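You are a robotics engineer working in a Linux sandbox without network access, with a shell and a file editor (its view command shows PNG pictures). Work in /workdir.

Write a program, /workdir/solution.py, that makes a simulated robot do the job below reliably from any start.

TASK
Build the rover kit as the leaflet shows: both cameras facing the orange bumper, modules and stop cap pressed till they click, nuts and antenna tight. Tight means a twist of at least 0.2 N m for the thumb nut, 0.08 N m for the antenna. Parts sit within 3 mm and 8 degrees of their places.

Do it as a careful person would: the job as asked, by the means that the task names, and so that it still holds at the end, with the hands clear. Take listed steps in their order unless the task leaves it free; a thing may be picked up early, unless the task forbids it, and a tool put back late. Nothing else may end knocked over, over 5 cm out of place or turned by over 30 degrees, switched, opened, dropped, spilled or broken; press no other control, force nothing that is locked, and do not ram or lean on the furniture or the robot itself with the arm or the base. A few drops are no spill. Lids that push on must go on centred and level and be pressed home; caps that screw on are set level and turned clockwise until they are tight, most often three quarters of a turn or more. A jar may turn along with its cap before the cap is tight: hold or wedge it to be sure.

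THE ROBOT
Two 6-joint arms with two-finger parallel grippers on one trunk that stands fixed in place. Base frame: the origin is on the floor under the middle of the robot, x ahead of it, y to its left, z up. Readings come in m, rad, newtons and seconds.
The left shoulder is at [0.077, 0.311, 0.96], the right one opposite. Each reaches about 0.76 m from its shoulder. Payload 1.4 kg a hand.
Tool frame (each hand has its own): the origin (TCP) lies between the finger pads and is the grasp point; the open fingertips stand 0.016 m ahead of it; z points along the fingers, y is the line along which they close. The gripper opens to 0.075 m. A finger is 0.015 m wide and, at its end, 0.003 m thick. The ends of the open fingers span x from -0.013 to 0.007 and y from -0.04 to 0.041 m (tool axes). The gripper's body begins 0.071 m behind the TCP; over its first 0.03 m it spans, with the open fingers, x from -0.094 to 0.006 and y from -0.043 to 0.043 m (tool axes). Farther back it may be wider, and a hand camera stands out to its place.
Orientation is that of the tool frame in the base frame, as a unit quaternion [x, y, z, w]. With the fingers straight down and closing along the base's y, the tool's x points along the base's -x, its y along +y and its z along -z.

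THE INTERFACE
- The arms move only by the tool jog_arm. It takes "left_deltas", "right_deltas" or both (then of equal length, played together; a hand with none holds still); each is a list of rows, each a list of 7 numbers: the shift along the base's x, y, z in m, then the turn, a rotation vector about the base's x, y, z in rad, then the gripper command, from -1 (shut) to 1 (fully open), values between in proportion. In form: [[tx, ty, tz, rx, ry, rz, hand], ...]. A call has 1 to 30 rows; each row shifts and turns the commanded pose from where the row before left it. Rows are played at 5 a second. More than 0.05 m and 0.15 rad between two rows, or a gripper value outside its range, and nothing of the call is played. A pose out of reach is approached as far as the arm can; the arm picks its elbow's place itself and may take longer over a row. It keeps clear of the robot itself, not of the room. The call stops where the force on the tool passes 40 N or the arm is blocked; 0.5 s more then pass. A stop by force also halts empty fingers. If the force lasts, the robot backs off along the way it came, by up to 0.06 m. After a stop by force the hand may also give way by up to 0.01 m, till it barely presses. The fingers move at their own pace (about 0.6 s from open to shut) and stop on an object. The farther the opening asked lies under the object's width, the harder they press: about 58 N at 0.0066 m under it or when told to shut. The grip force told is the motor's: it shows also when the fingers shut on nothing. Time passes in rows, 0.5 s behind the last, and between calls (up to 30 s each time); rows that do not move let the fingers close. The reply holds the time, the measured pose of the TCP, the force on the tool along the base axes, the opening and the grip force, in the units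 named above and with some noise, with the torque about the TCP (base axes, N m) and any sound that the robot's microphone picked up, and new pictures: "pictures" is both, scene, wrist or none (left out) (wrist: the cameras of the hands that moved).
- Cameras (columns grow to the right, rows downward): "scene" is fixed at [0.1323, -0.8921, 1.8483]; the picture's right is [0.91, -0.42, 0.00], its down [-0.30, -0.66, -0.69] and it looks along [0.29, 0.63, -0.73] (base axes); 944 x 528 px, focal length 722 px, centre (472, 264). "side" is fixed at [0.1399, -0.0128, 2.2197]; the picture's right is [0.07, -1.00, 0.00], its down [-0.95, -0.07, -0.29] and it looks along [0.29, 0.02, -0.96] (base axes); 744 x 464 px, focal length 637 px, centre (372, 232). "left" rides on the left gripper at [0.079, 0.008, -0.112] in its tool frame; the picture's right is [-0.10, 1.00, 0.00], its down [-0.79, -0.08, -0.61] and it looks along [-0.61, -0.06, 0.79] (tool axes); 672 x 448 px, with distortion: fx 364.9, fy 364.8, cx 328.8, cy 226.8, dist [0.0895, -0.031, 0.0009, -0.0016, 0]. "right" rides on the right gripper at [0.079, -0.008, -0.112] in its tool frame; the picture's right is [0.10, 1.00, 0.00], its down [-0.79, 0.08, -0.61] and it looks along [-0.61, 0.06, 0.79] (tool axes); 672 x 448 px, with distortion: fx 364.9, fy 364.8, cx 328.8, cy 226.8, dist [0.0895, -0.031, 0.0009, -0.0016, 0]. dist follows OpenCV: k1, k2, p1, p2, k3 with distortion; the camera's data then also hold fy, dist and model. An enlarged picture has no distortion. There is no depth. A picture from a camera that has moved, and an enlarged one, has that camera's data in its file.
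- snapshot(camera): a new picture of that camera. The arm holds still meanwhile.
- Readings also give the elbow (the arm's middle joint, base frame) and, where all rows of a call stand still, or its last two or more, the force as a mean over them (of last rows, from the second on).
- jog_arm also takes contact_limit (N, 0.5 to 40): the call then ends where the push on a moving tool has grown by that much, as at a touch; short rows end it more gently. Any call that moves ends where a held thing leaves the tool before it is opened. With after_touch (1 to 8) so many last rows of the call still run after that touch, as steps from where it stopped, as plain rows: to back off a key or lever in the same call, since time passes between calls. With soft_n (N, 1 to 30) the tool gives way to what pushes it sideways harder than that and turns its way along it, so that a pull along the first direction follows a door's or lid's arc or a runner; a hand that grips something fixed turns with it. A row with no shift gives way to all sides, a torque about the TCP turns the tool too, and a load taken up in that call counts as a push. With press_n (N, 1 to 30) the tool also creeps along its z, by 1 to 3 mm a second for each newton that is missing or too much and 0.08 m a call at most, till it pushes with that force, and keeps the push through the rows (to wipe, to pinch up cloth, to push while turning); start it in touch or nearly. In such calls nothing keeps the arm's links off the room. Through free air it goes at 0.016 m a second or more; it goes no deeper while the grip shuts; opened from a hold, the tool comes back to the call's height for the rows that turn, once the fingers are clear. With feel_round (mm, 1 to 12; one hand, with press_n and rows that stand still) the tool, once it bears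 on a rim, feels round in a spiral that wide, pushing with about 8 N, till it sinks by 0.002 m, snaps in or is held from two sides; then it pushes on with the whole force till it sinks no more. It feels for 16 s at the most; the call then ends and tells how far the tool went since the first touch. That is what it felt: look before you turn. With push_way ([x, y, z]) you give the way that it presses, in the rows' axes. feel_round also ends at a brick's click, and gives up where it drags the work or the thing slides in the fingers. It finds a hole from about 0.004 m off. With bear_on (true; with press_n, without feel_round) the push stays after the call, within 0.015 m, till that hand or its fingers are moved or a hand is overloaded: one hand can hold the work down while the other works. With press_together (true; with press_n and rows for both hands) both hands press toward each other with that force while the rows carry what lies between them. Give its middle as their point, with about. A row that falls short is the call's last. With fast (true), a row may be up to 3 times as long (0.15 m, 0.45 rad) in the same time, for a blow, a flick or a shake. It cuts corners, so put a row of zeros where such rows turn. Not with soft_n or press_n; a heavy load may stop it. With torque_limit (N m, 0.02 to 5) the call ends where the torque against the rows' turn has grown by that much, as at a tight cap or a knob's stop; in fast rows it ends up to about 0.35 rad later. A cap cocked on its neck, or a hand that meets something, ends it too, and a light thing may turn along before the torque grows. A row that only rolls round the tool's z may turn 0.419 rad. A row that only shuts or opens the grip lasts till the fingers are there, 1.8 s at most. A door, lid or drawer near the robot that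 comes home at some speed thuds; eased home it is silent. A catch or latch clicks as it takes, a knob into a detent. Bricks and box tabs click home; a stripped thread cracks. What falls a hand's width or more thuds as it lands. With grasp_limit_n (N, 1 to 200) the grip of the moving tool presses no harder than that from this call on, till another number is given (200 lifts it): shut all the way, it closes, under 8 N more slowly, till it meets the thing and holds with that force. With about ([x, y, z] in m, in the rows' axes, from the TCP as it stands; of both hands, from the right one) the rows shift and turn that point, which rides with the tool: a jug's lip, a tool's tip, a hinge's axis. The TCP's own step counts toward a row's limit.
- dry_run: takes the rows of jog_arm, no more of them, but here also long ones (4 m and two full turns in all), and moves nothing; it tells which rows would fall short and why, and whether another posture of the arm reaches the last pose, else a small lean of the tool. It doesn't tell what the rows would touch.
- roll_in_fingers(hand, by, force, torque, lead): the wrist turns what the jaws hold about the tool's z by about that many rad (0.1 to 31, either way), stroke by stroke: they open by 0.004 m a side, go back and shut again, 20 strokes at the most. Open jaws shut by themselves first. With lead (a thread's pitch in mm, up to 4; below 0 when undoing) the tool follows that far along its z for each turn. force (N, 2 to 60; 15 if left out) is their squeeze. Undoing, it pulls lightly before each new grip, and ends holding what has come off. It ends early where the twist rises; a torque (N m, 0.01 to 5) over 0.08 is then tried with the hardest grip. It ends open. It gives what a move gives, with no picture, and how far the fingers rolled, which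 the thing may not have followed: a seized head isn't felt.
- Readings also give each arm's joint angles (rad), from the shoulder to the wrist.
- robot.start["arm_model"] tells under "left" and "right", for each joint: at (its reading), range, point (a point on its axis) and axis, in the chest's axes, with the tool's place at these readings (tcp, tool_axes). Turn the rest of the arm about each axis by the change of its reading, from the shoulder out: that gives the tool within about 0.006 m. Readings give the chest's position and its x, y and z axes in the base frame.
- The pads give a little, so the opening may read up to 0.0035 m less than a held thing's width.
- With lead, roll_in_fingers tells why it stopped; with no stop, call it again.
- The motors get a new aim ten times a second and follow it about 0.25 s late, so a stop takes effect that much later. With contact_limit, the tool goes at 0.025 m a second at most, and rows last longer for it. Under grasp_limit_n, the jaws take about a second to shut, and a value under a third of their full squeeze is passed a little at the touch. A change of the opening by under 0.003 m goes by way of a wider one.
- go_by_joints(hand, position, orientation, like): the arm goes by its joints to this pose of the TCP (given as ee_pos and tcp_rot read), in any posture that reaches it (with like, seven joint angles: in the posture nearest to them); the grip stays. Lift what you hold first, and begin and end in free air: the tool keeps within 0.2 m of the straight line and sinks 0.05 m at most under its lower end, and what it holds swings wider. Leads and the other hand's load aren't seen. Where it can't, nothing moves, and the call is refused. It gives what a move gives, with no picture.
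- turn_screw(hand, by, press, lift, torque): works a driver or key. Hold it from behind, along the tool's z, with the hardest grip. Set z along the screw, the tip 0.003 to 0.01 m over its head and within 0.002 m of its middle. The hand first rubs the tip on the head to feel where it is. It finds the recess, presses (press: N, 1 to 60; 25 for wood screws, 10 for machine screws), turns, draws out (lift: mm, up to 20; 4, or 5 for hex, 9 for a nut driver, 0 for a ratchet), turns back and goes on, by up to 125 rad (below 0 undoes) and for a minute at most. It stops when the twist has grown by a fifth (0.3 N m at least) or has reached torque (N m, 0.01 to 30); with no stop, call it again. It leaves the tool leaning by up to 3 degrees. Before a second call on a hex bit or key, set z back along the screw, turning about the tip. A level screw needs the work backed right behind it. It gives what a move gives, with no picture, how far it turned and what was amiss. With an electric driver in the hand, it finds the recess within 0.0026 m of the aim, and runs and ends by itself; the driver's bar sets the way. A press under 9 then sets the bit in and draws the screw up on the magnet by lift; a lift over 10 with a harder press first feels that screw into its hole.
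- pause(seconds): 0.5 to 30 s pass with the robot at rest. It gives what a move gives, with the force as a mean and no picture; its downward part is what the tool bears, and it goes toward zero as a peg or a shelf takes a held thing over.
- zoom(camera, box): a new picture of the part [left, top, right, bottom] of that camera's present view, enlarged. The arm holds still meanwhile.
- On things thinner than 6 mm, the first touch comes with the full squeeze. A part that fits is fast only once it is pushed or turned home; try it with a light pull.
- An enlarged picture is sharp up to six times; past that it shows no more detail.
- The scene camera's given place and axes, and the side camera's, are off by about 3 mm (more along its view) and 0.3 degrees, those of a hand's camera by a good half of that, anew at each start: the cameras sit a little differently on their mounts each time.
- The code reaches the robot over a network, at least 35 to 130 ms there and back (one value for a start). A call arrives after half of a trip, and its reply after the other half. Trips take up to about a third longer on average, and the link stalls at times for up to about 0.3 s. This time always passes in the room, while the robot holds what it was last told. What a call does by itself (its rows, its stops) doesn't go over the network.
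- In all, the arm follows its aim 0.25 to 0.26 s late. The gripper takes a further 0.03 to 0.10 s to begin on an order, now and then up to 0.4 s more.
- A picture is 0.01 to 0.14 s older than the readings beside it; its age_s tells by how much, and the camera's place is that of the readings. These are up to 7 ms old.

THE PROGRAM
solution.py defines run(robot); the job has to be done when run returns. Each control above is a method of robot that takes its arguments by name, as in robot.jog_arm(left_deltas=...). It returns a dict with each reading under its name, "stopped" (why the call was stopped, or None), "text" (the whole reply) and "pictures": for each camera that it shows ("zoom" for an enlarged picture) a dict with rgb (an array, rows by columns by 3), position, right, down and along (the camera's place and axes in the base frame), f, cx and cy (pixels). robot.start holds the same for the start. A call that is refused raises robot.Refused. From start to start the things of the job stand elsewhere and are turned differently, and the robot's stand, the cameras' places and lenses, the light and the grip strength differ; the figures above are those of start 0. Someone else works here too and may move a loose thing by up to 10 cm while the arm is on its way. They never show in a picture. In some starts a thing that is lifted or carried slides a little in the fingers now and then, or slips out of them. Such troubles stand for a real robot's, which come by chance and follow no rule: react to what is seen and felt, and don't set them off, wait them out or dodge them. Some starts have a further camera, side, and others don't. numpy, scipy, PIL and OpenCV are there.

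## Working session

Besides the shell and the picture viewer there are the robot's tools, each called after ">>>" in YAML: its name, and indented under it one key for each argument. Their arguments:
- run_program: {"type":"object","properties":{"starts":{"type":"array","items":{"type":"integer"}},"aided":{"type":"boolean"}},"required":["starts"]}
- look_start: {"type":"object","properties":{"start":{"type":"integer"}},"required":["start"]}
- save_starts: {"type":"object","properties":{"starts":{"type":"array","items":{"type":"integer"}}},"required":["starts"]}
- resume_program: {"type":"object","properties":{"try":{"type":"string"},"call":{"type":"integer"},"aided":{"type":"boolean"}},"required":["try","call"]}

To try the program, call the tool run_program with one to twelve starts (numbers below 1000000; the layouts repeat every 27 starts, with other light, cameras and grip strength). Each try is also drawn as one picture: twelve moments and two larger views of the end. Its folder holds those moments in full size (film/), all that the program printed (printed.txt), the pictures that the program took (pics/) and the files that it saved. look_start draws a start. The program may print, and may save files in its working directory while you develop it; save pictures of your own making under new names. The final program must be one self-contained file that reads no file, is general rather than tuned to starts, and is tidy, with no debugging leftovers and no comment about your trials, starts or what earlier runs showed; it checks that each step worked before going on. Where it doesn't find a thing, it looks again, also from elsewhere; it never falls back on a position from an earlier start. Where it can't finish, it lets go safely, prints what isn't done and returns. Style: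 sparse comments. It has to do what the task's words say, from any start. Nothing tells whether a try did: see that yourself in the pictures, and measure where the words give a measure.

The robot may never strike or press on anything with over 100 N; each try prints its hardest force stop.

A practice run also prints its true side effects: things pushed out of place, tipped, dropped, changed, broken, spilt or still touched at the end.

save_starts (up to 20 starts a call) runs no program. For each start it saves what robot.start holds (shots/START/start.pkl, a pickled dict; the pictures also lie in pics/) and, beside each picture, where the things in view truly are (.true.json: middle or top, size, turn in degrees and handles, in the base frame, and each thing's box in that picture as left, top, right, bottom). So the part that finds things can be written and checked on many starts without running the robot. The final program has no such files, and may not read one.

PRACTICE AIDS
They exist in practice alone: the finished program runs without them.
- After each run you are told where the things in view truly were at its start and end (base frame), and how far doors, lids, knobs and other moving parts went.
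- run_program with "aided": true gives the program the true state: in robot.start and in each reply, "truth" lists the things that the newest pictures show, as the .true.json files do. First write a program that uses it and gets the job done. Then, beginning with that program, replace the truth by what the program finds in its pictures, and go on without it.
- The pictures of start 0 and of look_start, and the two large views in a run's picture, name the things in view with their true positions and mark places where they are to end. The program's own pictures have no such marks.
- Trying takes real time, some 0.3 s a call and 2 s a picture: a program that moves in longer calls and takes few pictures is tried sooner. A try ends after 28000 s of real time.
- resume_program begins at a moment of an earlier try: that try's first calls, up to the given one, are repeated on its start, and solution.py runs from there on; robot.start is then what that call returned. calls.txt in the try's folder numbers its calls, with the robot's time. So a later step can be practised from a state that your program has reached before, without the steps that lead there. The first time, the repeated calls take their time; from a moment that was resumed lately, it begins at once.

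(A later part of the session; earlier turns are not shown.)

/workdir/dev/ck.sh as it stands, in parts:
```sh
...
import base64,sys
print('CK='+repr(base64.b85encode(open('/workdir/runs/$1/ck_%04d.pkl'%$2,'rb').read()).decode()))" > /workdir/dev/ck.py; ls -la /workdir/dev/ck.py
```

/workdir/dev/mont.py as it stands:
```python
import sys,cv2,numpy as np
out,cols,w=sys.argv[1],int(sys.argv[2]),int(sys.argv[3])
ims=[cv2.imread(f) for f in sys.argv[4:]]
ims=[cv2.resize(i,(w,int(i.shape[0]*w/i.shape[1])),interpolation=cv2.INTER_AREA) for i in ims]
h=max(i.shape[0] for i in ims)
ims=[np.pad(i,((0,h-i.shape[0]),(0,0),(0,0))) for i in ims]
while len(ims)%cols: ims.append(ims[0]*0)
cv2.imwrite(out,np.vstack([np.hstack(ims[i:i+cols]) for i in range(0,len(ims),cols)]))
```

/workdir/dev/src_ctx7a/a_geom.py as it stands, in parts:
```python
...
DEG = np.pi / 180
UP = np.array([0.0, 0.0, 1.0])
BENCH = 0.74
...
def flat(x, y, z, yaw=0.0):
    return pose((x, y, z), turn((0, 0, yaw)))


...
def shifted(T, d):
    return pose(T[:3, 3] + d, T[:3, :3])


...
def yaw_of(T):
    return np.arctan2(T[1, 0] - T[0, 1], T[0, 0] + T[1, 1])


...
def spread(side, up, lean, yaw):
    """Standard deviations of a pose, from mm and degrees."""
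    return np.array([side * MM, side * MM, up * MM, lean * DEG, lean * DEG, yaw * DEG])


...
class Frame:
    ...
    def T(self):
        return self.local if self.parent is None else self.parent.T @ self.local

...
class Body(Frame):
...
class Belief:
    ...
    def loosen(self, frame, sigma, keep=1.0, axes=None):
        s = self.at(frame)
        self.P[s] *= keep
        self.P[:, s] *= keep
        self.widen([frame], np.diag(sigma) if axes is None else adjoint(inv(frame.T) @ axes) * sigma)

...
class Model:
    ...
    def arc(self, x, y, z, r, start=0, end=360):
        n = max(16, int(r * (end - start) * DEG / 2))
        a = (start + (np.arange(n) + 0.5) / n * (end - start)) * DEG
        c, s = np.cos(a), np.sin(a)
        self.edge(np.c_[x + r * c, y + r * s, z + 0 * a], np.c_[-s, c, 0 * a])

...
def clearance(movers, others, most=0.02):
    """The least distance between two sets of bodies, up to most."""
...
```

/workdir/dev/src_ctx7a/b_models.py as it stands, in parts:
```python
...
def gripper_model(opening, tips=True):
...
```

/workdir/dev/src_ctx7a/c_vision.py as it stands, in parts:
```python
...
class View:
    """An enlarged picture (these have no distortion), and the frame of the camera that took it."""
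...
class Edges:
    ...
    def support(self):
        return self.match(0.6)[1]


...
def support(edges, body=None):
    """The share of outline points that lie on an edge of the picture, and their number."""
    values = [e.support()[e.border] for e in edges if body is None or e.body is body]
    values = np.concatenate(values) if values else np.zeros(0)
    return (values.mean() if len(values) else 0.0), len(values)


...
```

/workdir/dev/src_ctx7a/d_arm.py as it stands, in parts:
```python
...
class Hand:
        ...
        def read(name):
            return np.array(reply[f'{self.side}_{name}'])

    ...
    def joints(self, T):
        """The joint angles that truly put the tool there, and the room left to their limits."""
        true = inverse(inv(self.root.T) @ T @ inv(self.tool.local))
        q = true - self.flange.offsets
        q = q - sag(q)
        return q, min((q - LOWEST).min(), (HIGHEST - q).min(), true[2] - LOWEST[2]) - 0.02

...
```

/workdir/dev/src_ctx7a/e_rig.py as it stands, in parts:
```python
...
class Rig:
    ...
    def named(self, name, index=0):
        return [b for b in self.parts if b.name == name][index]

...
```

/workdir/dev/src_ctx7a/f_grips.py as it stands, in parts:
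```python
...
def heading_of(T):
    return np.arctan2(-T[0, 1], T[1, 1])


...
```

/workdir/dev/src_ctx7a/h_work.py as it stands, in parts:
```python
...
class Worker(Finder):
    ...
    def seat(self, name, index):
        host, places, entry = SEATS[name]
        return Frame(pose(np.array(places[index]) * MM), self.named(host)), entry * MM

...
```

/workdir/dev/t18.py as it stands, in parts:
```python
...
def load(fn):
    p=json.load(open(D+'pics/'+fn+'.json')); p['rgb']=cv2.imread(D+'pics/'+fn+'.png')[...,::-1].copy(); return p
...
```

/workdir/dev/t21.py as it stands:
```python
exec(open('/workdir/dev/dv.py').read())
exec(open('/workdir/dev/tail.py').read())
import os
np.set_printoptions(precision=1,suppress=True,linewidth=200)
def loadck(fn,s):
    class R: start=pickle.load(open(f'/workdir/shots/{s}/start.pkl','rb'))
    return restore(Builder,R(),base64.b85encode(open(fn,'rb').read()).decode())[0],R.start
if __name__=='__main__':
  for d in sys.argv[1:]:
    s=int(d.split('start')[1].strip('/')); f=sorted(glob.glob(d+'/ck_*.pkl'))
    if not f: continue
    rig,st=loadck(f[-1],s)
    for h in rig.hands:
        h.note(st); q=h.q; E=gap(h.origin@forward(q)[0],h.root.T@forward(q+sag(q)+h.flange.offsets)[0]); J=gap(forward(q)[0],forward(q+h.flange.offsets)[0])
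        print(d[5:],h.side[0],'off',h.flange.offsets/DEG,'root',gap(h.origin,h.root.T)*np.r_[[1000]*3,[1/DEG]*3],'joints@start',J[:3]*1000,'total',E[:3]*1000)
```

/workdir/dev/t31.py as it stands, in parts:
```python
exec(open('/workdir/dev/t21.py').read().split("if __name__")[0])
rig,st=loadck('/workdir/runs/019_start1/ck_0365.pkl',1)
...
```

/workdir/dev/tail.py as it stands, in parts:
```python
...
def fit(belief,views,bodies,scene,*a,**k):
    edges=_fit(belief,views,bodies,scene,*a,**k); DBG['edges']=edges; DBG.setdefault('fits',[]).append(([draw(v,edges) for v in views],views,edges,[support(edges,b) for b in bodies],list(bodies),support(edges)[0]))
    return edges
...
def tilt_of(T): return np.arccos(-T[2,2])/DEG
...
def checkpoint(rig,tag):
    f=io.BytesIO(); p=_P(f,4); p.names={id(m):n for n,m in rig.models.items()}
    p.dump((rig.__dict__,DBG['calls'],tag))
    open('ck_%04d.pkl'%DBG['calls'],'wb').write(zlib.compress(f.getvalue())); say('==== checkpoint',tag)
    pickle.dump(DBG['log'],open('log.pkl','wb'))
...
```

View /tmp/m.jpg

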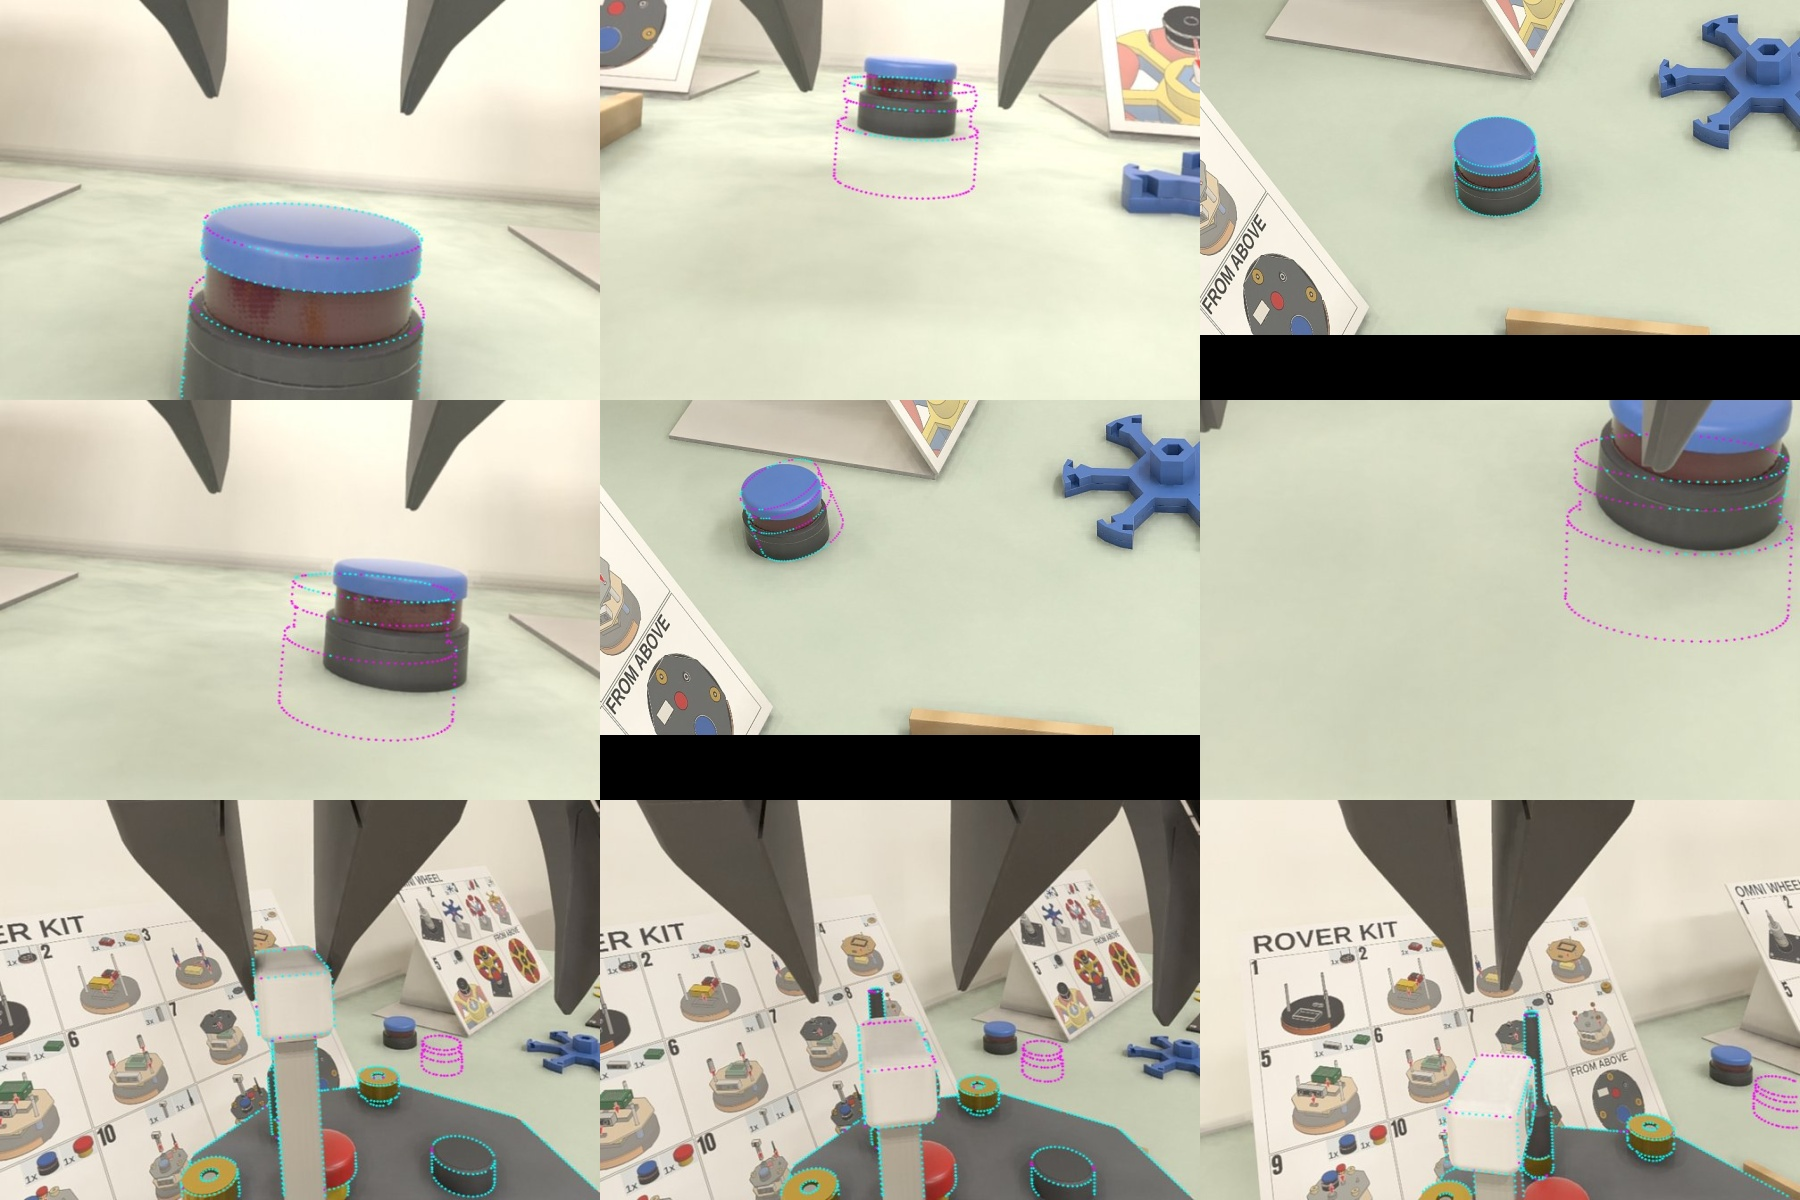

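```bash
cd /workdir; cat dev/dv.py | head -30; ls pics | head -30; ls dev | tr '\n' ' '; cat runs/023_start15/pics/899_zoom.json
```

```text
import glob, pickle, json, sys, time
_src=''.join(open(f).read() for f in sorted(glob.glob('/workdir/src/[a-y]_*.py')))
exec(compile(_src,'src','exec'))
np.set_printoptions(precision=4,suppress=True,linewidth=170)
def draw(view,edges=None,bodies=None,scene=None,k=1,gamma=1.0):
    im=cv2.resize((255*(view.rgb/255.)**gamma).astype(np.uint8),None,fx=k,fy=k,interpolation=cv2.INTER_CUBIC)
    if bodies is not None: edges=[Edges(view,b,scene or bodies) for b in bodies]
    for e in edges:
        if e.view is not view or not len(e): continue
        s=e.support() if hasattr(e,'found') else np.ones(len(e))
        for uv,w in zip(e.place(),s):
            cv2.circle(im,tuple(int(x) for x in ((uv+0.5)*k-0.5)*16),14,(0,255,255) if w>0.4 else (255,0,255),-1,cv2.LINE_AA,4)
    return im
def sheet(ims,cols,fn='/tmp/m.png'):
    h=max(i.shape[0] for i in ims);w=max(i.shape[1] for i in ims)
    ims=[np.pad(i,((0,h-i.shape[0]),(0,w-i.shape[1]),(0,0))) for i in ims]
    while len(ims)%cols: ims.append(ims[0]*0)
    cv2.imwrite(fn,np.vstack([np.hstack(ims[i:i+cols]) for i in range(0,len(ims),cols)])[...,::-1])
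NAMES={'rover base':'base','rover battery':'battery','rover computer':'computer','camera mast':'mast','motor driver':'driver','thumb nut':'nut'}
def truth(s):
    seen={}
    for c in ['scene','side','left','right']:
        for t in json.load(open(f'/workdir/shots/{s}/pics/000_{c}.true.json'))['things']: seen[(t['name'],tuple(t['centre']))]=t
    return [(NAMES.get(t['name'],t['name']),flat(t['centre'][0],t['centre'][1],t['foot_top_z'][0],t['yaw']*DEG)) for t in seen.values()]
def tcp(r,h): return pose(r[h+'_ee_pos'],Rotation.from_quat(r[h+'_tcp_rot']).as_matrix())
an3.py an5.py an6.py an7.py an8.py base0.py batch.py bundle.py ck.py ck.sh dv.py e1.py e10.py e11.py e12.py e13.py e14.py e15.py e2.py e3.py e4.py e5.py e6.py e7.py e8.py e9.py ed.py kin0.py kin1.py mk.sh mock.py mockall.sh mont.py p1.py p2.py p3.py p4.py p5.py p6.py p7.py res.py src_012 src_ctx5 src_ctx7a stop.py t1.py t10.py t11.py t12.py t13.py t14.py t15.py t16.py t17.py t18.py t19.py t2.py t20.py t21.py t22.py t23.py t24.py t3.py t30.py t31.py t32.py t4.py t5.py t6.py t7.py t8.py t9.py tail.py w.py w0.py w3.py w7.py worlds.json worlds.py ws.py cat: runs/023_start15/pics/899_zoom.json: No such file or directory
```

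```bash
cd /workdir; ls runs/023_start15/pics | sed -n '1,12p;300,310p'; ls runs/023_start15/pics | wc -l; ls runs/023_start15/pics | tail -3; ls runs | head -40 | tr '\n' ' '; ls /tmp/*.png /tmp/*.jpg | head -40; cat dev/stop.py dev/e12.py
```

```text
000_left.json
000_left.png
000_right.json
000_right.png
000_scene.json
000_scene.png
000_side.json
000_side.png
005_zoom.json
005_zoom.png
006_zoom.json
006_zoom.png
1172_zoom.png
1173_zoom.json
1173_zoom.png
1174_zoom.json
1174_zoom.png
1175_zoom.json
1175_zoom.png
1176_zoom.json
1176_zoom.png
1177_zoom.json
1177_zoom.png
874
996_zoom.png
999_zoom.json
999_zoom.png
001_start0 004_start0 005_start0 006_start0 006_start3 006_start7 007_start0 008_start0 009_start0 010_start0 011_start0 012_start0 012_start3 012_start7 013_start0 014_start0 014_start3 014_start7 015_start7 016_start7 017_start1 017_start10 017_start12 017_start2 018_start0 018_start2 018_start5 018_start8 019_start1 019_start10 019_start12 019_start3 019_start4 019_start5 020_start1 021_start5 023_start10 023_start11 023_start13 023_start14 /tmp/m.jpg
/tmp/m.png
/tmp/m0.png
/tmp/m1.png
/tmp/m2.png
STOP_AT=None
def run(robot):
    names=[n for n,_ in Builder.steps(None and 0 or type('X',(),{'survey':0})())]
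    stages=[('%d %s'%(i,n),(lambda i:lambda rig:list(rig.steps())[i][1]())(i)) for i,n in enumerate(names)]
    script(robot,stages[:STOP_AT]+[('finish',lambda rig:rig.finish()),('end',lambda rig:0)],Builder)
```

```bash
cd /workdir; ls runs/001_start0/pics runs/004_start0/pics pics| tr '\n' ' '; cat > /tmp/t.py <<'E'
exec(open('/workdir/dev/t21.py').read().split("if __name__")[0])
from PIL import Image
rig,st=loadck('/workdir/runs/023_start15/ck_1181.pkl',15)
d='/workdir/runs/023_start15/pics/'
for n in range(893,903):
    if os.path.exists(d+'%d_zoom.json'%n): print(n,open(d+'%d_zoom.json'%n).read()[:300].replace('\n',''))
E
python3 /tmp/t.py
```

```text
pics:  runs/001_start0/pics: 000_left.json 000_left.png 000_right.json 000_right.png 000_scene.json 000_scene.png 000_side.json 000_side.png 001_zoom.json 001_zoom.png 002_zoom.json 002_zoom.png 003_zoom.json 003_zoom.png 004_zoom.json 004_zoom.png 005_zoom.json 005_zoom.png 006_zoom.json 006_zoom.png 007_zoom.json 007_zoom.png 008_zoom.json 008_zoom.png  runs/004_start0/pics: 000_left.json 000_left.png 000_right.json 000_right.png 000_scene.json 000_scene.png 000_side.json 000_side.png 001_zoom.json 001_zoom.png 002_zoom.json 002_zoom.png 003_zoom.json 003_zoom.png 004_zoom.json 004_zoom.png 005_zoom.json 005_zoom.png 006_zoom.json 006_zoom.png 012_left.json 012_left.png 014_left.json 014_left.png 015_zoom.json 015_zoom.png 016_zoom.json 016_zoom.png 017_zoom.json 017_zoom.png 020_right.json 020_right.png 022_right.json 022_right.png 023_zoom.json 023_zoom.png 025_right.json 025_right.png 028_right.json 028_right.png 029_zoom.json 029_zoom.png 030_zoom.json 030_zoom.png 894 {"position": [0.4357, -0.0365, 0.9398], "right": [-0.7515, 0.6593, -0.0236], "down": [0.1011, 0.1506, 0.9834], "along": [0.652, 0.7366, -0.1799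], "f": 719.3, "cx": 334.8, "cy": 325.6, "age_s": 0.1}
901 {"position": [0.3901, -0.2667, 0.7987], "right": [-0.1791, 0.9793, -0.0948], "down": [-0.0332, 0.0903, 0.9954], "along": [0.9833, 0.1814, 0.0163], "f": 717.4, "cx": 319.9, "cy": 435.9, "age_s": 0.115}
```

```bash
cd /workdir; cat >> dev/t21.py <<'E'
E
cat > dev/lk.py <<'E'
exec(open('/workdir/dev/t21.py').read().split("if __name__")[0])
from PIL import Image
def picfile(d,n):
    calls=[int(l.split()[0]) for l in open(d+'/calls.txt') if l.split()[-1]=='zoom']
    files=sorted(glob.glob(d+'/pics/*_zoom.png'),key=lambda f:int(os.path.basename(f).split('_')[0]))
    return files[calls.index(n)]
def loadpic(d,n):
    f=picfile(d,n); p=json.load(open(f[:-3]+'json')); p['rgb']=np.array(Image.open(f).convert('RGB')); return p
def ck(d,tag):
    s=int(d.split('start')[1].strip('/'))
    n=[int(l.split('/')[0]) for l in open(d+'/printed.txt') if '==== checkpoint '+tag in l][0]
    return loadck(d+'/ck_%04d.pkl'%n,s)[0]
E
cat > /tmp/t.py <<'E'
exec(open('/workdir/dev/lk.py').read())
d='/workdir/runs/023_start15'
rig=ck(d,'19')
p=loadpic(d,899); v=View(p,rig.cameras['scene'].frame,rig.cameras['scene'].gain)
L=rig.named('lidar'); print(L.T[:3,3])
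for x,y in ((0.83,-0.33),(0.81,-0.33),(0.82,-0.31),(0.8,-0.31)):
    L.local=flat(x,y,BENCH); rig.belief.loosen(L,spread(10,0.1,0.1,0),keep=0)
    e=fit(rig.belief,[v],[L],rig.parts); print(L.T[:3,3]*1000,support(e))
W=json.load(open('/workdir/dev/worlds.json'))
for s,w in W.items():
    print(s,' | '.join('%s %.0f %.0f %.0f'%(n[:6],T[0][3]*1000,T[1][3]*1000,yaw_of(np.array(T))/DEG) for n,T in w if n in('stereo camera','lidar','computer','base','top deck','driver','battery')))
E
OMP_NUM_THREADS=1 python3 /tmp/t.py;  python3 dev/mont.py /tmp/m.jpg 2 900 runs/001_start0/pics/00[1-4]_zoom.png
```

```text
[ 0.8 -0.3  0.7]
[ 852.3 -359.7  740. ] (np.float64(0.25477363082268384), 162)
[ 841.5 -338.1  740. ] (np.float64(0.14928836289112823), 164)
[ 851.4 -359.3  740. ] (np.float64(0.25306783681678646), 162)
[ 801.3 -307.4  740. ] (np.float64(0.06094322252045511), 166)
0 base 635 35 -88 | top de 677 -204 -89 | batter 482 305 -94 | comput 611 434 -78 | driver 517 421 -72 | stereo 451 -230 -113 | lidar 683 -350 -90
1 base 623 44 -94 | top de 665 -200 -87 | batter 500 320 -89 | comput 654 417 -97 | driver 559 427 -57 | stereo 442 -217 -96 | lidar 653 -348 -90
2 base 663 39 -79 | top de 668 -188 -90 | batter 529 343 -96 | comput 677 437 -85 | driver 450 290 -52 | stereo 470 -253 -85 | lidar 683 -340 -90
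3 base 625 51 -93 | top de 665 -175 -87 | batter 457 317 -103 | comput 630 423 -74 | driver 489 416 -75 | stereo 442 -197 -85 | lidar 743 -350 -90
4 base 638 40 -91 | top de 674 -203 -85 | batter 473 290 -102 | comput 706 431 -103 | driver 464 419 -86 | stereo 442 -261 -79 | lidar 743 -343 -90
5 base 652 33 -84 | top de 669 -191 -95 | batter 525 328 -82 | comput 736 420 -112 | driver 521 434 -79 | stereo 443 -212 -101 | lidar 658 -353 -90
6 base 644 36 -87 | top de 677 -186 -87 | batter 530 332 -104 | comput 690 423 -117 | driver 554 431 -86 | stereo 447 -234 -90 | lidar 653 -348 -90
7 base 628 50 -88 | top de 669 -180 -100 | batter 500 301 -74 | comput 662 432 -111 | driver 555 434 -63 | stereo 473 -207 -105 | lidar 740 -318 -90
8 base 637 44 -96 | top de 687 -208 -90 | batter 499 324 -88 | comput 626 429 -98 | driver 533 416 -119 | stereo 472 -177 -76 | lidar 688 -333 -90
9 base 666 35 -82 | top de 681 -201 -93 | batter 455 355 -62 | comput 690 438 -85 | driver 531 308 -97 | stereo 474 -239 -82 | lidar 663 -375 -90
10 base 683 42 -97 | top de 692 -188 -99 | batter 485 292 -119 | comput 661 433 -86 | driver 439 377 -93 | stereo 465 -253 -62 | lidar 783 -345 -90
11 base 636 31 -93 | top de 681 -194 -87 | batter 446 277 -94 | comput 638 431 -93 | driver 531 437 -116 | stereo 535 -152 -87 | lidar 673 -345 -90
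12 base 690 49 -88 | top de 675 -187 -91 | batter 512 309 -121 | comput 617 436 -100 | driver 484 415 -108 | stereo 438 -250 -96 | lidar 783 -373 -90
13 base 623 40 -86 | top de 658 -197 -90 | batter 494 285 -78 | comput 698 433 -104 | driver 494 441 -95 | stereo 471 -226 -95 | lidar 668 -345 -90
14 base 679 43 -88 | top de 682 -194 -88 | batter 518 333 -77 | comput 621 432 -88 | driver 467 436 -123 | stereo 452 -250 -64 | lidar 698 -368 -90
15 base 623 53 -91 | top de 663 -191 -84 | batter 468 329 -74 | comput 649 429 -87 | driver 483 421 -67 | stereo 474 -200 -82 | lidar 768 -338 -90
16 base 617 28 -89 | top de 671 -202 -88 | batter 460 290 -87 | comput 629 430 -82 | driver 462 415 -67 | stereo 433 -254 -91 | lidar 733 -373 -90
```

View /tmp/m.jpg

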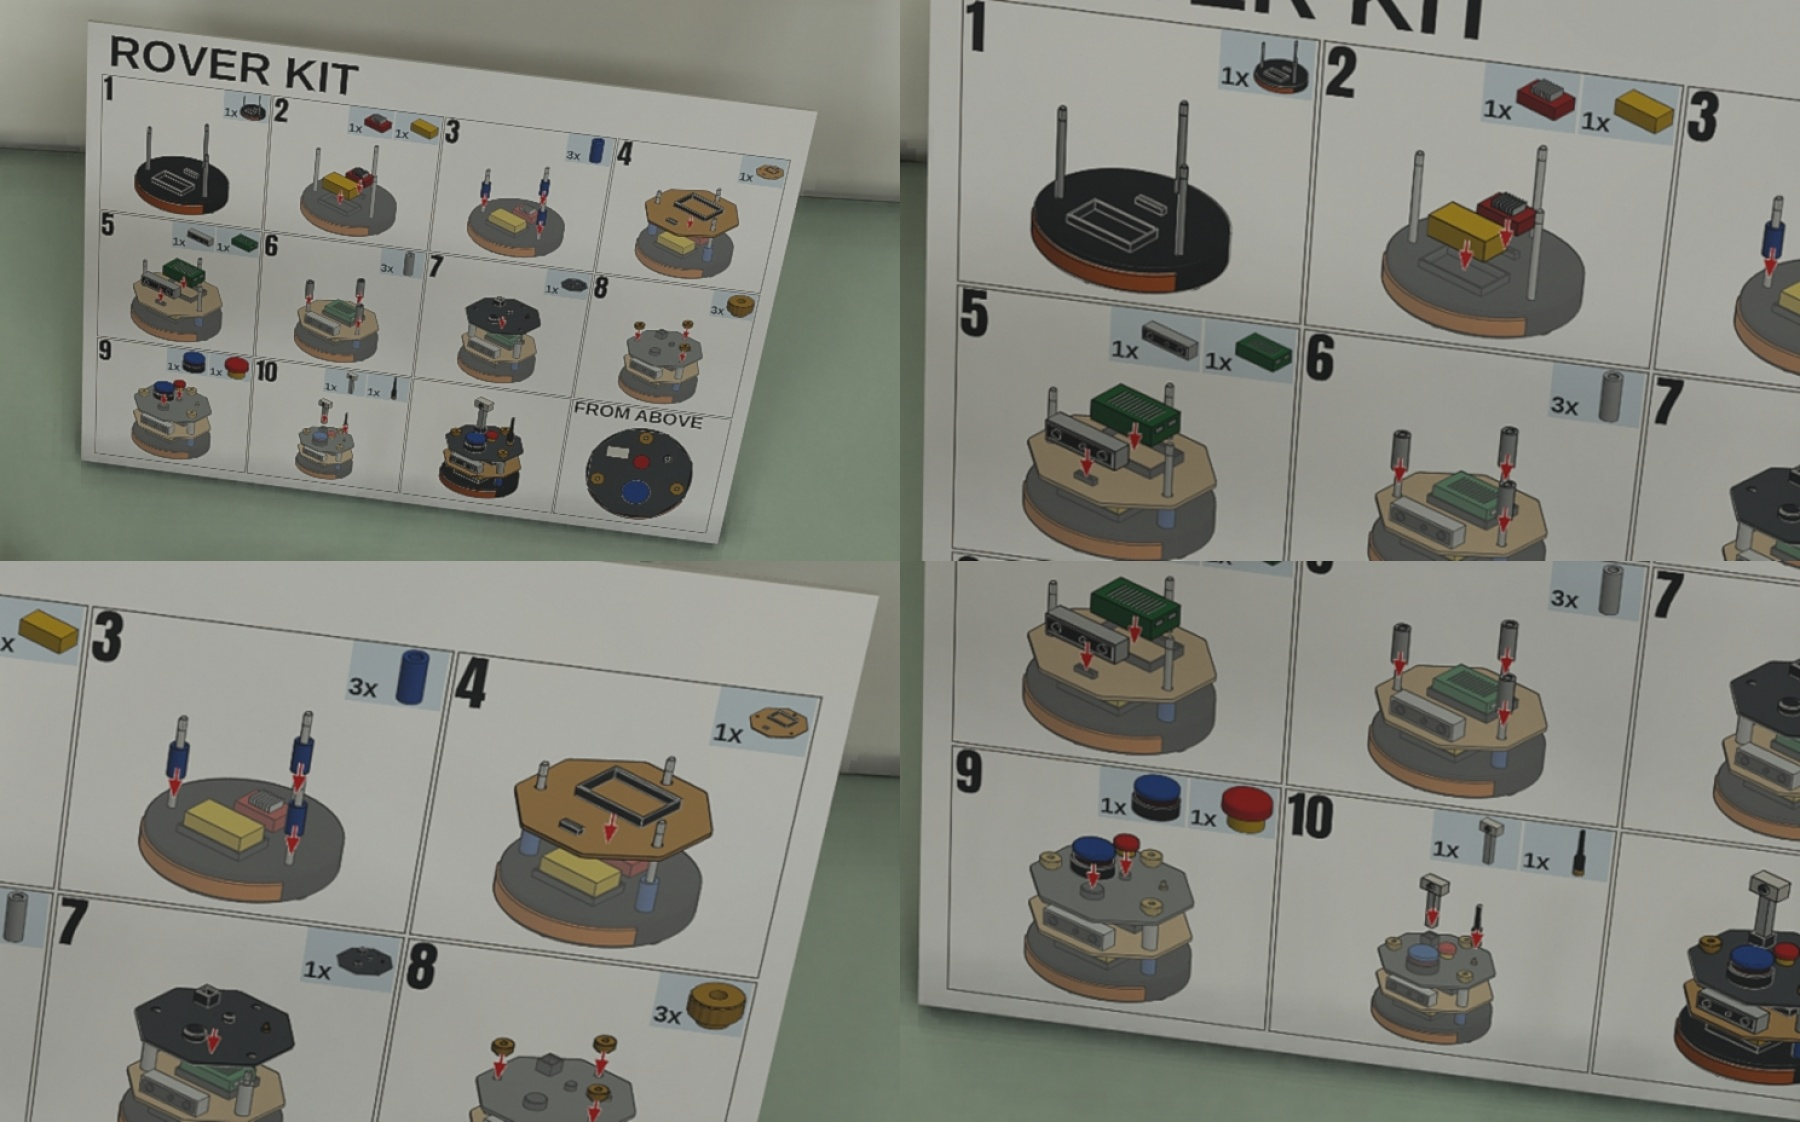

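```bash
cd /workdir/runs; cat > /tmp/l.py <<'E'
import pickle,numpy as np,sys,re,collections
S=(9,10,11,30,14,4,8,15,13,6,16,7)
tab=collections.defaultdict(dict)
for s in S:
    L=pickle.load(open(f'023_start{s}/log.pkl','rb'))
    step=None;i=0
    for l in open(f'023_start{s}/printed.txt'):
        if '==== checkpoint' in l: step=l.split('checkpoint ')[1].strip()
        if ' move n ' in l:
            e=L[i];i+=1
            k=(step,)
            v=tab[step].get(s,(99,''))
            tab[step][s]=min(v,(round(np.degrees(e['q'][2])),e['side'][0]+('*' if e['held'] else ' ')))
print(' '*20,' '.join('%6d'%s for s in S))
for k,v in tab.items(): print('%-20s'%k,' '.join('%4d%s'%v[s] if s in v else '      ' for s in S))
E
python3 /tmp/l.py; for s in 30 14 4 8 15 13 6 16 7; do echo "== $s"; grep "ARC\|base off" 023_start$s/printed.txt | grep -v "ARC [a-z]* 0"| uniq -f1 | cut -d' ' -f2- | tr '\n' '|' | cut -c1-700; echo; done
```

```text
                          9     10     11     30     14      4      8     15     13      6     16      7
1 base                -34r   -32l   -19l   -23r   -44r   -14l   -23r   -19r   -14r   -20r    -7r   -23r 
2 driver              -41l*  -53l   -41l   -36l   -46l*  -43l   -51l   -48l   -34l   -33l   -31l   -32l 
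3 battery             -20l   -17l   -12l   -12l   -15l   -16l   -17l    -3l    -9l    -8l    -7l*   -8l 
4 short spacer        -51r*  -44l*  -38r*  -44l*  -42l*  -47l*  -43l*  -46l*  -50l*  -49l*  -49l*  -45l*
5 short spacer        -36r   -25r*  -41l*  -36l*  -57l*  -19r*  -48l*  -26l*  -40l*  -44l*  -32l*  -54l*
6 short spacer        -41l*  -23l*  -21l*  -18l*  -24l*  -33l*  -42l*  -10l*  -15l*  -27l*  -25l*  -14l*
7 plywood deck        -24l*  -21l   -16l*  -15l*  -21l*  -17l*  -23l    -7l*  -23l   -11l*  -10l*  -10l*
8 stereo camera       -66r*  -73l*  -35r   -50r   -61r   -60r   -65r*  -45l   -62r*  -51l   -49l   -54l 
9 turn of the base                           1r    -1r   -13r     0r    -7r    -5r   -27r     1r    -6r 
10 computer                                -53l   -54l   -63l   -50l   -50l   -54l   -53l   -68l*  -48l 
11 long spacer                             -51l*  -39l*  -45l*  -53l*  -39l*  -38l*  -41l*  -46l*  -48l*
12 long spacer                             -43r*  -42r*  -35r*  -44r*  -37r*  -43r*  -32r*  -38r*  -36r*
13 long spacer                              -4l*  -11l*   -6l*  -10l*    3l*   -3l*   -7l*   -4l*   -2l*
14 top deck                                -47r   -49r   -33r   -50r*  -35r*  -49r*  -37r*  -36r   -41r*
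15 nut                                     -49l   -41r    33r   -49l   -38l   -51l   -49l   -52l   -50l 
16 nut                                     -54r   -57r          -56r   -51r   -53r   -52r   -52r   -51r 
17 nut                                     -49l   -43l          -47l   -54l   -46l   -48l   -49l   -46l 
18 stop cap                                -41l   -46r   -45r   -66r*  -47r   -52r   -50r   -53r   -45r 
19 lidar                                   -47r   -58r   -49r   -55r   -46r   -52r   -40r   -51r   -48r 
20 antenna                                 -67l   -66l   -59l   -72l   -52l   -71l   -49l   -56l*  -71l 
21 mast                                                  -36l          -31l          -37l   -36l        
== 30
base off -0.6 -2.0 0.0 0.0 -0.0 0.8 at 611.0 40.0|base off 2.0 -1.1 0.0 -0.0 -0.0 1.7 at 611.0 40.0|ARC left 10 18..-54 tilt 50|ARC left 4 16..-8 tilt 68|ARC right 10 69..-3 tilt 68|ARC left 19 46..-98 tilt 56|ARC right 15 93..-19 tilt 62|ARC left 10 13..-59 tilt 56|ARC right 2 49..41 tilt 62|

== 14
base off -0.8 -4.9 0.0 0.0 -0.0 1.0 at 626.0 50.0|base off 3.3 -4.0 0.0 -0.0 0.0 -2.9 at 626.0 50.0|ARC left 8 7..-49 tilt 56|ARC left 4 13..-11 tilt 68|ARC right 11 69..-11 tilt 68|ARC left 18 44..-92 tilt 62|ARC right 14 89..-15 tilt 62|ARC left 7 2..-46 tilt 56|ARC right 2 45..37 tilt 62|

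== 4
base off 0.3 -2.0 0.1 -0.0 -0.0 2.4 at 605.0 40.0|base off 1.9 -6.8 0.0 -0.0 0.0 -3.2 at 605.0 40.0|base off 1.8 -0.9 0.0 -0.0 0.0 -0.4 at 602.0 40.0|ARC left 8 5..-51 tilt 56|ARC right 5 46..14 tilt 56|

== 8
base off 0.2 -2.0 0.0 0.0 -0.0 1.1 at 614.0 40.0|base off 1.6 -1.9 0.0 -0.0 0.0 1.0 at 614.0 40.0|ARC left 8 10..-46 tilt 56|ARC left 3 12..-4 tilt 68|ARC right 10 69..-3 tilt 68|ARC left 18 42..-94 tilt 56|ARC right 15 93..-19 tilt 62|ARC left 8 5..-51 tilt 56|ARC right 2 49..41 tilt 62|

== 15
base off 0.3 -3.2 0.1 -0.0 -0.0 1.5 at 593.0 50.0|base off 2.0 -2.9 0.0 -0.0 -0.0 0.3 at 593.0 50.0|ARC left 12 26..-62 tilt 50|ARC right 1 3..3 tilt 68|ARC left 7 -5..-53 tilt 50|ARC right 11 78..-2 tilt 68|ARC left 20 50..-102 tilt 44|ARC right 15 99..-13 tilt 62|ARC left 7 1..-47 tilt 50|ARC right 5 46..14 tilt 56|

== 13
base off -0.0 -2.4 0.0 -0.0 -0.0 2.6 at 605.0 40.0|base off 2.7 -2.8 0.0 -0.0 0.0 -1.2 at 605.0 40.0|ARC left 10 17..-55 tilt 50|ARC left 4 15..-9 tilt 68|ARC right 10 69..-3 tilt 68|ARC left 19 46..-98 tilt 56|ARC right 15 94..-18 tilt 68|ARC left 10 13..-59 tilt 56|ARC right 2 45..37 tilt 62|ARC left 9 8..-56 tilt 56|ARC right 3 49..33 tilt 62|

== 6
base off -1.6 -4.2 0.0 -0.0 -0.0 0.9 at 599.0 40.0|base off 0.9 -5.1 0.0 -0.0 0.0 -7.5 at 599.0 40.0|base off 1.1 -1.9 0.0 -0.0 0.0 -3.9 at 599.0 40.0|ARC left 10 17..-55 tilt 50|ARC left 5 -13..-45 tilt 50|ARC right 11 73..-7 tilt 68|ARC left 19 46..-98 tilt 50|ARC right 16 98..-22 tilt 68|ARC left 9 8..-56 tilt 56|ARC right 4 57..33 tilt 62|

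== 16
base off -1.1 -6.8 0.0 0.0 -0.0 0.9 at 602.0 40.0|base off 0.7 -2.5 0.0 -0.0 0.0 -1.5 at 602.0 40.0|ARC left 11 21..-59 tilt 50|ARC left 6 -9..-49 tilt 50|ARC right 11 73..-7 tilt 68|ARC left 19 46..-98 tilt 44|ARC right 16 98..-22 tilt 68|ARC left 7 1..-47 tilt 50|ARC right 4 41..17 tilt 56|

== 7
base off -0.7 -2.8 0.0 -0.0 -0.0 1.4 at 593.0 40.0|base off 2.9 -4.6 0.0 -0.0 0.0 -1.1 at 593.0 40.0|ARC left 11 21..-59 tilt 50|ARC right 1 2..2 tilt 68|ARC left 5 -14..-46 tilt 50|ARC right 12 77..-11 tilt 68|ARC left 19 45..-99 tilt 50|ARC right 16 98..-22 tilt 62|ARC left 11 16..-64 tilt 56|ARC right 6 50..10 tilt 56|
```

```bash
cd /workdir/runs; cat > /tmp/l.py <<'E'
exec(open('/workdir/dev/lk.py').read())
for s in (7,8,30,14,16):
    L=pickle.load(open(f'023_start{s}/log.pkl','rb'))
    step=None;i=0;o=[]
    for l in open(f'023_start{s}/printed.txt'):
        if '==== checkpoint' in l: step=l.split('checkpoint ')[1].strip()
        if ' move n ' in l:
            e=L[i];i+=1
            if step.startswith('20'): o.append('%s:%d>%d'%(l.split('/')[0],np.degrees(e['q0'][2]),np.degrees(e['q'][2])))
    print(s,' '.join(o[:34]))
    rig=ck(f'/workdir/runs/023_start{s}','20')
    part=rig.named('antenna'); seat,_=rig.seat('antenna',0); part.parent=seat.parent; part.local=shifted(seat.local,0.0065*UP)
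    h=rig.left; arc=rig.arc(h,part,seat.T)
    for G in arc:
        G=shifted(G,0.0065*UP); g=[Body('g',gripper_model(0.03),G)]
        c={b.name+str(i):clearance(g,[b],0.03) for i,b in enumerate(rig.parts) if b is not part}
        print('   head %.0f tilt %.0f q'%(heading_of(G)/DEG,tilt_of(G)),np.degrees(h.joints(G)[0]).round(),{k:round(v*1000) for k,v in c.items() if v<0.025})
E
OMP_NUM_THREADS=1 python3 /tmp/l.py
```

```text
7 897:17>17 898:17>17 899:17>17 901:17>17 907:-43>-41 911:-41>-40 912:-40>-37 913:-37>-37 926:-72>-71
892/0 ARC left 11 16..-64 tilt 56
   head 16 tilt 56 q [-31.  69. -67.  42.  38. -37.] {'top deck2': 9, 'lidar16': 18, 'stop cap17': 10, 'nut19': 23}
   head 8 tilt 56 q [-30.  59. -46.  28.  31. -29.] {'top deck2': 10, 'lidar16': 18, 'stop cap17': 11, 'nut20': 21}
   head 0 tilt 56 q [-29.  55. -37.  20.  23. -22.] {'base0': 16, 'top deck2': 9, 'long spacer9': 19, 'lidar16': 16, 'stop cap17': 12, 'nut18': 25, 'nut20': 9}
   head -8 tilt 56 q [-27.  52. -32.  15.  16. -16.] {'base0': 14, 'top deck2': 9, 'long spacer9': 18, 'lidar16': 15, 'stop cap17': 13, 'nut18': 21, 'nut20': 7}
   head -16 tilt 56 q [-25.  51. -29.  12.   8. -10.] {'base0': 16, 'top deck2': 9, 'long spacer9': 18, 'lidar16': 13, 'stop cap17': 14, 'nut18': 19, 'nut20': 7}
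   head -24 tilt 56 q [-23.  50. -28.  11.  -0.  -5.] {'base0': 16, 'top deck2': 13, 'long spacer9': 18, 'lidar16': 14, 'stop cap17': 15, 'nut18': 19, 'nut20': 8}
   head -32 tilt 56 q [-22.  51. -29.  12.  -8.   1.] {'top deck2': 13, 'lidar16': 15, 'stop cap17': 14, 'nut18': 19, 'nut20': 19}
   head -40 tilt 56 q [-20.  52. -32.  15. -16.   6.] {'top deck2': 13, 'lidar16': 19, 'stop cap17': 13, 'nut18': 19}
   head -48 tilt 56 q [-18.  55. -37.  20. -24.  13.] {'top deck2': 13, 'lidar16': 23, 'stop cap17': 12, 'nut18': 19}
   head -56 tilt 56 q [-17.  59. -46.  27. -31.  19.] {'top deck2': 13, 'stop cap17': 11, 'nut18': 20}
   head -64 tilt 56 q [-16.  69. -66.  42. -38.  27.] {'top deck2': 13, 'stop cap17': 9, 'nut18': 21}
8 957:19>19 958:19>19 959:19>19 960:19>19 962:19>19 969:-55>-51 973:-51>-51 977:-51>-49 978:-49>-49 979:-49>-47 980:-47>-47 985:-47>-54 990:-48>-41 999:-64>-50 1005:-61>-68 1015:-63>-65 1016:-65>-62 1019:-64>-63 1023:-63>-61 1024:-61>-63 1029:-65>-65 1032:-67>-60 1036:-67>-65 1037:-65>-65 1038:-65>-62 1043:-64>-62 1046:-62>-65 1050:-62>-60 1058:-61>-42 1062:-62>-59 1063:-59>-59 1064:-59>-58 1067:-60>-68 1071:-62>-57
952/0 ARC left 8 5..-51 tilt 56
   head 5 tilt 56 q [-28.  70. -66.  37.  26. -19.] {'base0': 20, 'top deck2': 10, 'long spacer9': 21, 'lidar16': 16, 'stop cap17': 12, 'nut20': 11}
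   head -3 tilt 56 q [-26.  63. -51.  27.  19. -12.] {'base0': 14, 'top deck2': 9, 'long spacer9': 18, 'lidar16': 14, 'stop cap17': 12, 'nut18': 22, 'nut20': 7}
   head -11 tilt 56 q [-25.  60. -45.  22.  11.  -6.] {'base0': 16, 'top deck2': 9, 'long spacer9': 18, 'lidar16': 14, 'stop cap17': 14, 'nut18': 19, 'nut20': 7}
   head -19 tilt 56 q [-23.  58. -43.  20.   3.  -1.] {'base0': 14, 'top deck2': 10, 'long spacer9': 18, 'lidar16': 14, 'stop cap17': 15, 'nut18': 18, 'nut20': 7}
   head -27 tilt 56 q [-21.  58. -43.  20.  -5.   5.] {'base0': 22, 'top deck2': 13, 'lidar16': 14, 'stop cap17': 14, 'nut18': 18, 'nut20': 15}
   head -35 tilt 56 q [-20.  60. -45.  22. -13.  10.] {'top deck2': 13, 'lidar16': 17, 'stop cap17': 12, 'nut18': 18}
   head -43 tilt 56 q [-18.  63. -52.  27. -21.  16.] {'top deck2': 13, 'lidar16': 21, 'stop cap17': 12, 'nut18': 19}
   head -51 tilt 56 q [-16.  71. -68.  37. -28.  22.] {'top deck2': 13, 'stop cap17': 10, 'nut18': 20}
30 940:19>19 941:19>19 942:19>19 944:19>19 950:-48>-48 954:-48>-48 955:-48>-47 956:-47>-46 960:-46>-46 965:-47>-54 970:-36>-32 978:-65>-63 981:-63>-37 985:-64>-67 986:-67>-65 992:-63>-39 996:-65>-66 997:-66>-65 998:-65>-63 1000:-62>-35 1004:-61>-63 1006:-60>-39 1010:-63>-61 1011:-61>-60 1014:-62>-37 1025:-62>-58
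935/0 ARC left 10 13..-59 tilt 56
   head 13 tilt 56 q [-30.  67. -63.  37.  35. -22.] {'top deck2': 9, 'lidar16': 18, 'stop cap17': 11}
   head 5 tilt 56 q [-29.  59. -46.  25.  28. -15.] {'base0': 19, 'top deck2': 10, 'long spacer9': 20, 'lidar16': 16, 'stop cap17': 12, 'nut20': 11}
   head -3 tilt 56 q [-28.  55. -38.  18.  20.  -8.] {'base0': 13, 'top deck2': 9, 'long spacer9': 18, 'lidar16': 15, 'stop cap17': 13, 'nut18': 22, 'nut20': 7}
   head -11 tilt 56 q [-26.  53. -34.  14.  12.  -2.] {'base0': 16, 'top deck2': 9, 'long spacer9': 18, 'lidar16': 13, 'stop cap17': 14, 'nut18': 20, 'nut20': 7}
   head -19 tilt 56 q [-24.  52. -31.  12.   4.   3.] {'base0': 14, 'top deck2': 12, 'long spacer9': 18, 'lidar16': 14, 'stop cap17': 15, 'nut18': 19, 'nut20': 7}
   head -27 tilt 56 q [-22.  52. -31.  12.  -4.   9.] {'top deck2': 13, 'lidar16': 15, 'stop cap17': 14, 'nut18': 19, 'nut20': 15}
   head -35 tilt 56 q [-21.  53. -33.  14. -12.  14.] {'top deck2': 13, 'lidar16': 17, 'stop cap17': 13, 'nut18': 19}
   head -43 tilt 56 q [-19.  55. -38.  17. -20.  20.] {'top deck2': 13, 'lidar16': 22, 'stop cap17': 12, 'nut18': 19}
   head -51 tilt 56 q [-17.  59. -45.  24. -27.  26.] {'top deck2': 13, 'stop cap17': 11, 'nut18': 20}
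   head -59 tilt 56 q [-16.  66. -60.  35. -34.  34.] {'top deck2': 13, 'stop cap17': 9, 'nut18': 21}
14 998:20>19 999:19>20 1000:20>19 1001:19>19 1003:19>20 1010:-47>-44 1014:-44>-44 1015:-44>-41 1016:-41>-41 1021:-41>-46 1026:-50>-42 1030:-61>-60 1036:-59>-44 1040:-58>-58 1042:-58>-54 1047:-59>-48 1051:-60>-57 1052:-57>-57 1054:-58>-59 1060:-58>-57 1061:-57>-56 1062:-56>-57 1064:-57>-62 1077:-56>-64 1089:-57>-57 1090:-57>-58 1091:-58>-57 1093:-57>-45 1097:-56>-55 1099:-55>-45 1103:-55>-57 1104:-57>-56 1106:-56>-44 1110:-57>-55
993/0 ARC left 7 2..-46 tilt 56
   head 2 tilt 56 q [-25.  67. -60.  31.  20. -20.] {'base0': 20, 'top deck2': 10, 'long spacer9': 22, 'lidar16': 16, 'stop cap17': 11, 'nut20': 12}
   head -6 tilt 56 q [-24.  62. -50.  23.  13. -14.] {'base0': 13, 'top deck2': 9, 'long spacer9': 18, 'lidar16': 15, 'stop cap17': 13, 'nut18': 22, 'nut20': 6}
   head -14 tilt 56 q [-22.  60. -45.  20.   5.  -8.] {'base0': 16, 'top deck2': 9, 'long spacer9': 18, 'lidar16': 14, 'stop cap17': 14, 'nut18': 20, 'nut20': 7}
   head -22 tilt 56 q [-21.  59. -44.  19.  -3.  -3.] {'base0': 13, 'top deck2': 10, 'long spacer9': 18, 'lidar16': 13, 'stop cap17': 15, 'nut18': 19, 'nut20': 6}
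   head -30 tilt 56 q [-19.  60. -46.  20. -11.   3.] {'base0': 20, 'top deck2': 13, 'long spacer9': 23, 'lidar16': 15, 'stop cap17': 14, 'nut18': 18, 'nut20': 13}
   head -38 tilt 56 q [-17.  62. -51.  24. -19.   8.] {'top deck2': 13, 'lidar16': 17, 'stop cap17': 12, 'nut18': 18}
   head -46 tilt 56 q [-16.  68. -62.  32. -27.  14.] {'top deck2': 13, 'lidar16': 20, 'stop cap17': 12, 'nut18': 19}
16 884:8>9 885:9>8 886:8>9 888:9>8 894:-54>-54 898:-55>-55 899:-55>-53 900:-53>-53 908:-53>-53 945:-54>-52 951:-51>-50 984:-51>-47 989:-52>-45 991:-45>-52
879/0 ARC left 7 1..-47 tilt 50
   head 1 tilt 50 q [-28.  61. -53.  34.  22. -18.] {'base0': 23, 'top deck2': 13, 'lidar16': 20, 'stop cap17': 13, 'nut18': 25, 'nut20': 16}
   head -7 tilt 50 q [-27.  57. -46.  28.  15. -11.] {'base0': 20, 'top deck2': 13, 'lidar16': 20, 'stop cap17': 15, 'nut18': 22, 'nut20': 13}
   head -15 tilt 50 q [-25.  55. -42.  24.   8.  -5.] {'base0': 20, 'top deck2': 13, 'lidar16': 18, 'stop cap17': 16, 'nut18': 21, 'nut20': 13}
   head -23 tilt 50 q [-24.  55. -40.  23.   1.   1.] {'base0': 21, 'top deck2': 13, 'lidar16': 18, 'stop cap17': 17, 'nut18': 20, 'nut20': 14}
   head -31 tilt 50 q [-22.  55. -42.  24.  -7.   7.] {'top deck2': 13, 'lidar16': 18, 'stop cap17': 16, 'nut18': 20, 'nut20': 22}
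   head -39 tilt 50 q [-21.  57. -45.  27. -14.  14.] {'top deck2': 13, 'lidar16': 20, 'stop cap17': 15, 'nut18': 21}
   head -47 tilt 50 q [-19.  61. -52.  33. -21.  20.] {'top deck2': 13, 'lidar16': 23, 'stop cap17': 13, 'nut18': 21}
```

```bash
cd /workdir/runs; for s in 8 16 7; do sed -n '/checkpoint 14/,/checkpoint 15/p;/checkpoint 7 /,/checkpoint 8/p' 023_start$s/printed.txt | grep "track v" | grep -o "v\[[0-9]*, [0-9]*\]" | tr '\n' ' '; echo; done; python3 ../dev/mont.py /tmp/m.jpg 3 600 $(for s in 8 16 7; do for n in $(sed -n '/checkpoint 14/,/checkpoint 15/p' 023_start$s/printed.txt | grep -o "v\[[0-9]*, " | tr -dc '0-9\n' | head -1) $(sed -n '/checkpoint 7 /,/checkpoint 8/p' 023_start$s/printed.txt | grep -o ", [0-9]*\] x" | tr -dc '0-9\n' | sed -n '1p;$p'); do printf "023_start$s/v%04d.jpg " $n; done; done)
```

```text
v[218, 219] v[222, 223] v[233, 234] v[419, 420] v[423, 424] v[433, 434] 
v[202, 203] v[206, 207] v[218, 219] v[426, 427] v[430, 431] v[440, 441] 
v[246, 247] v[250, 251] v[262, 263] v[460, 461] v[464, 465] v[468, 469] v[478, 479] 
```

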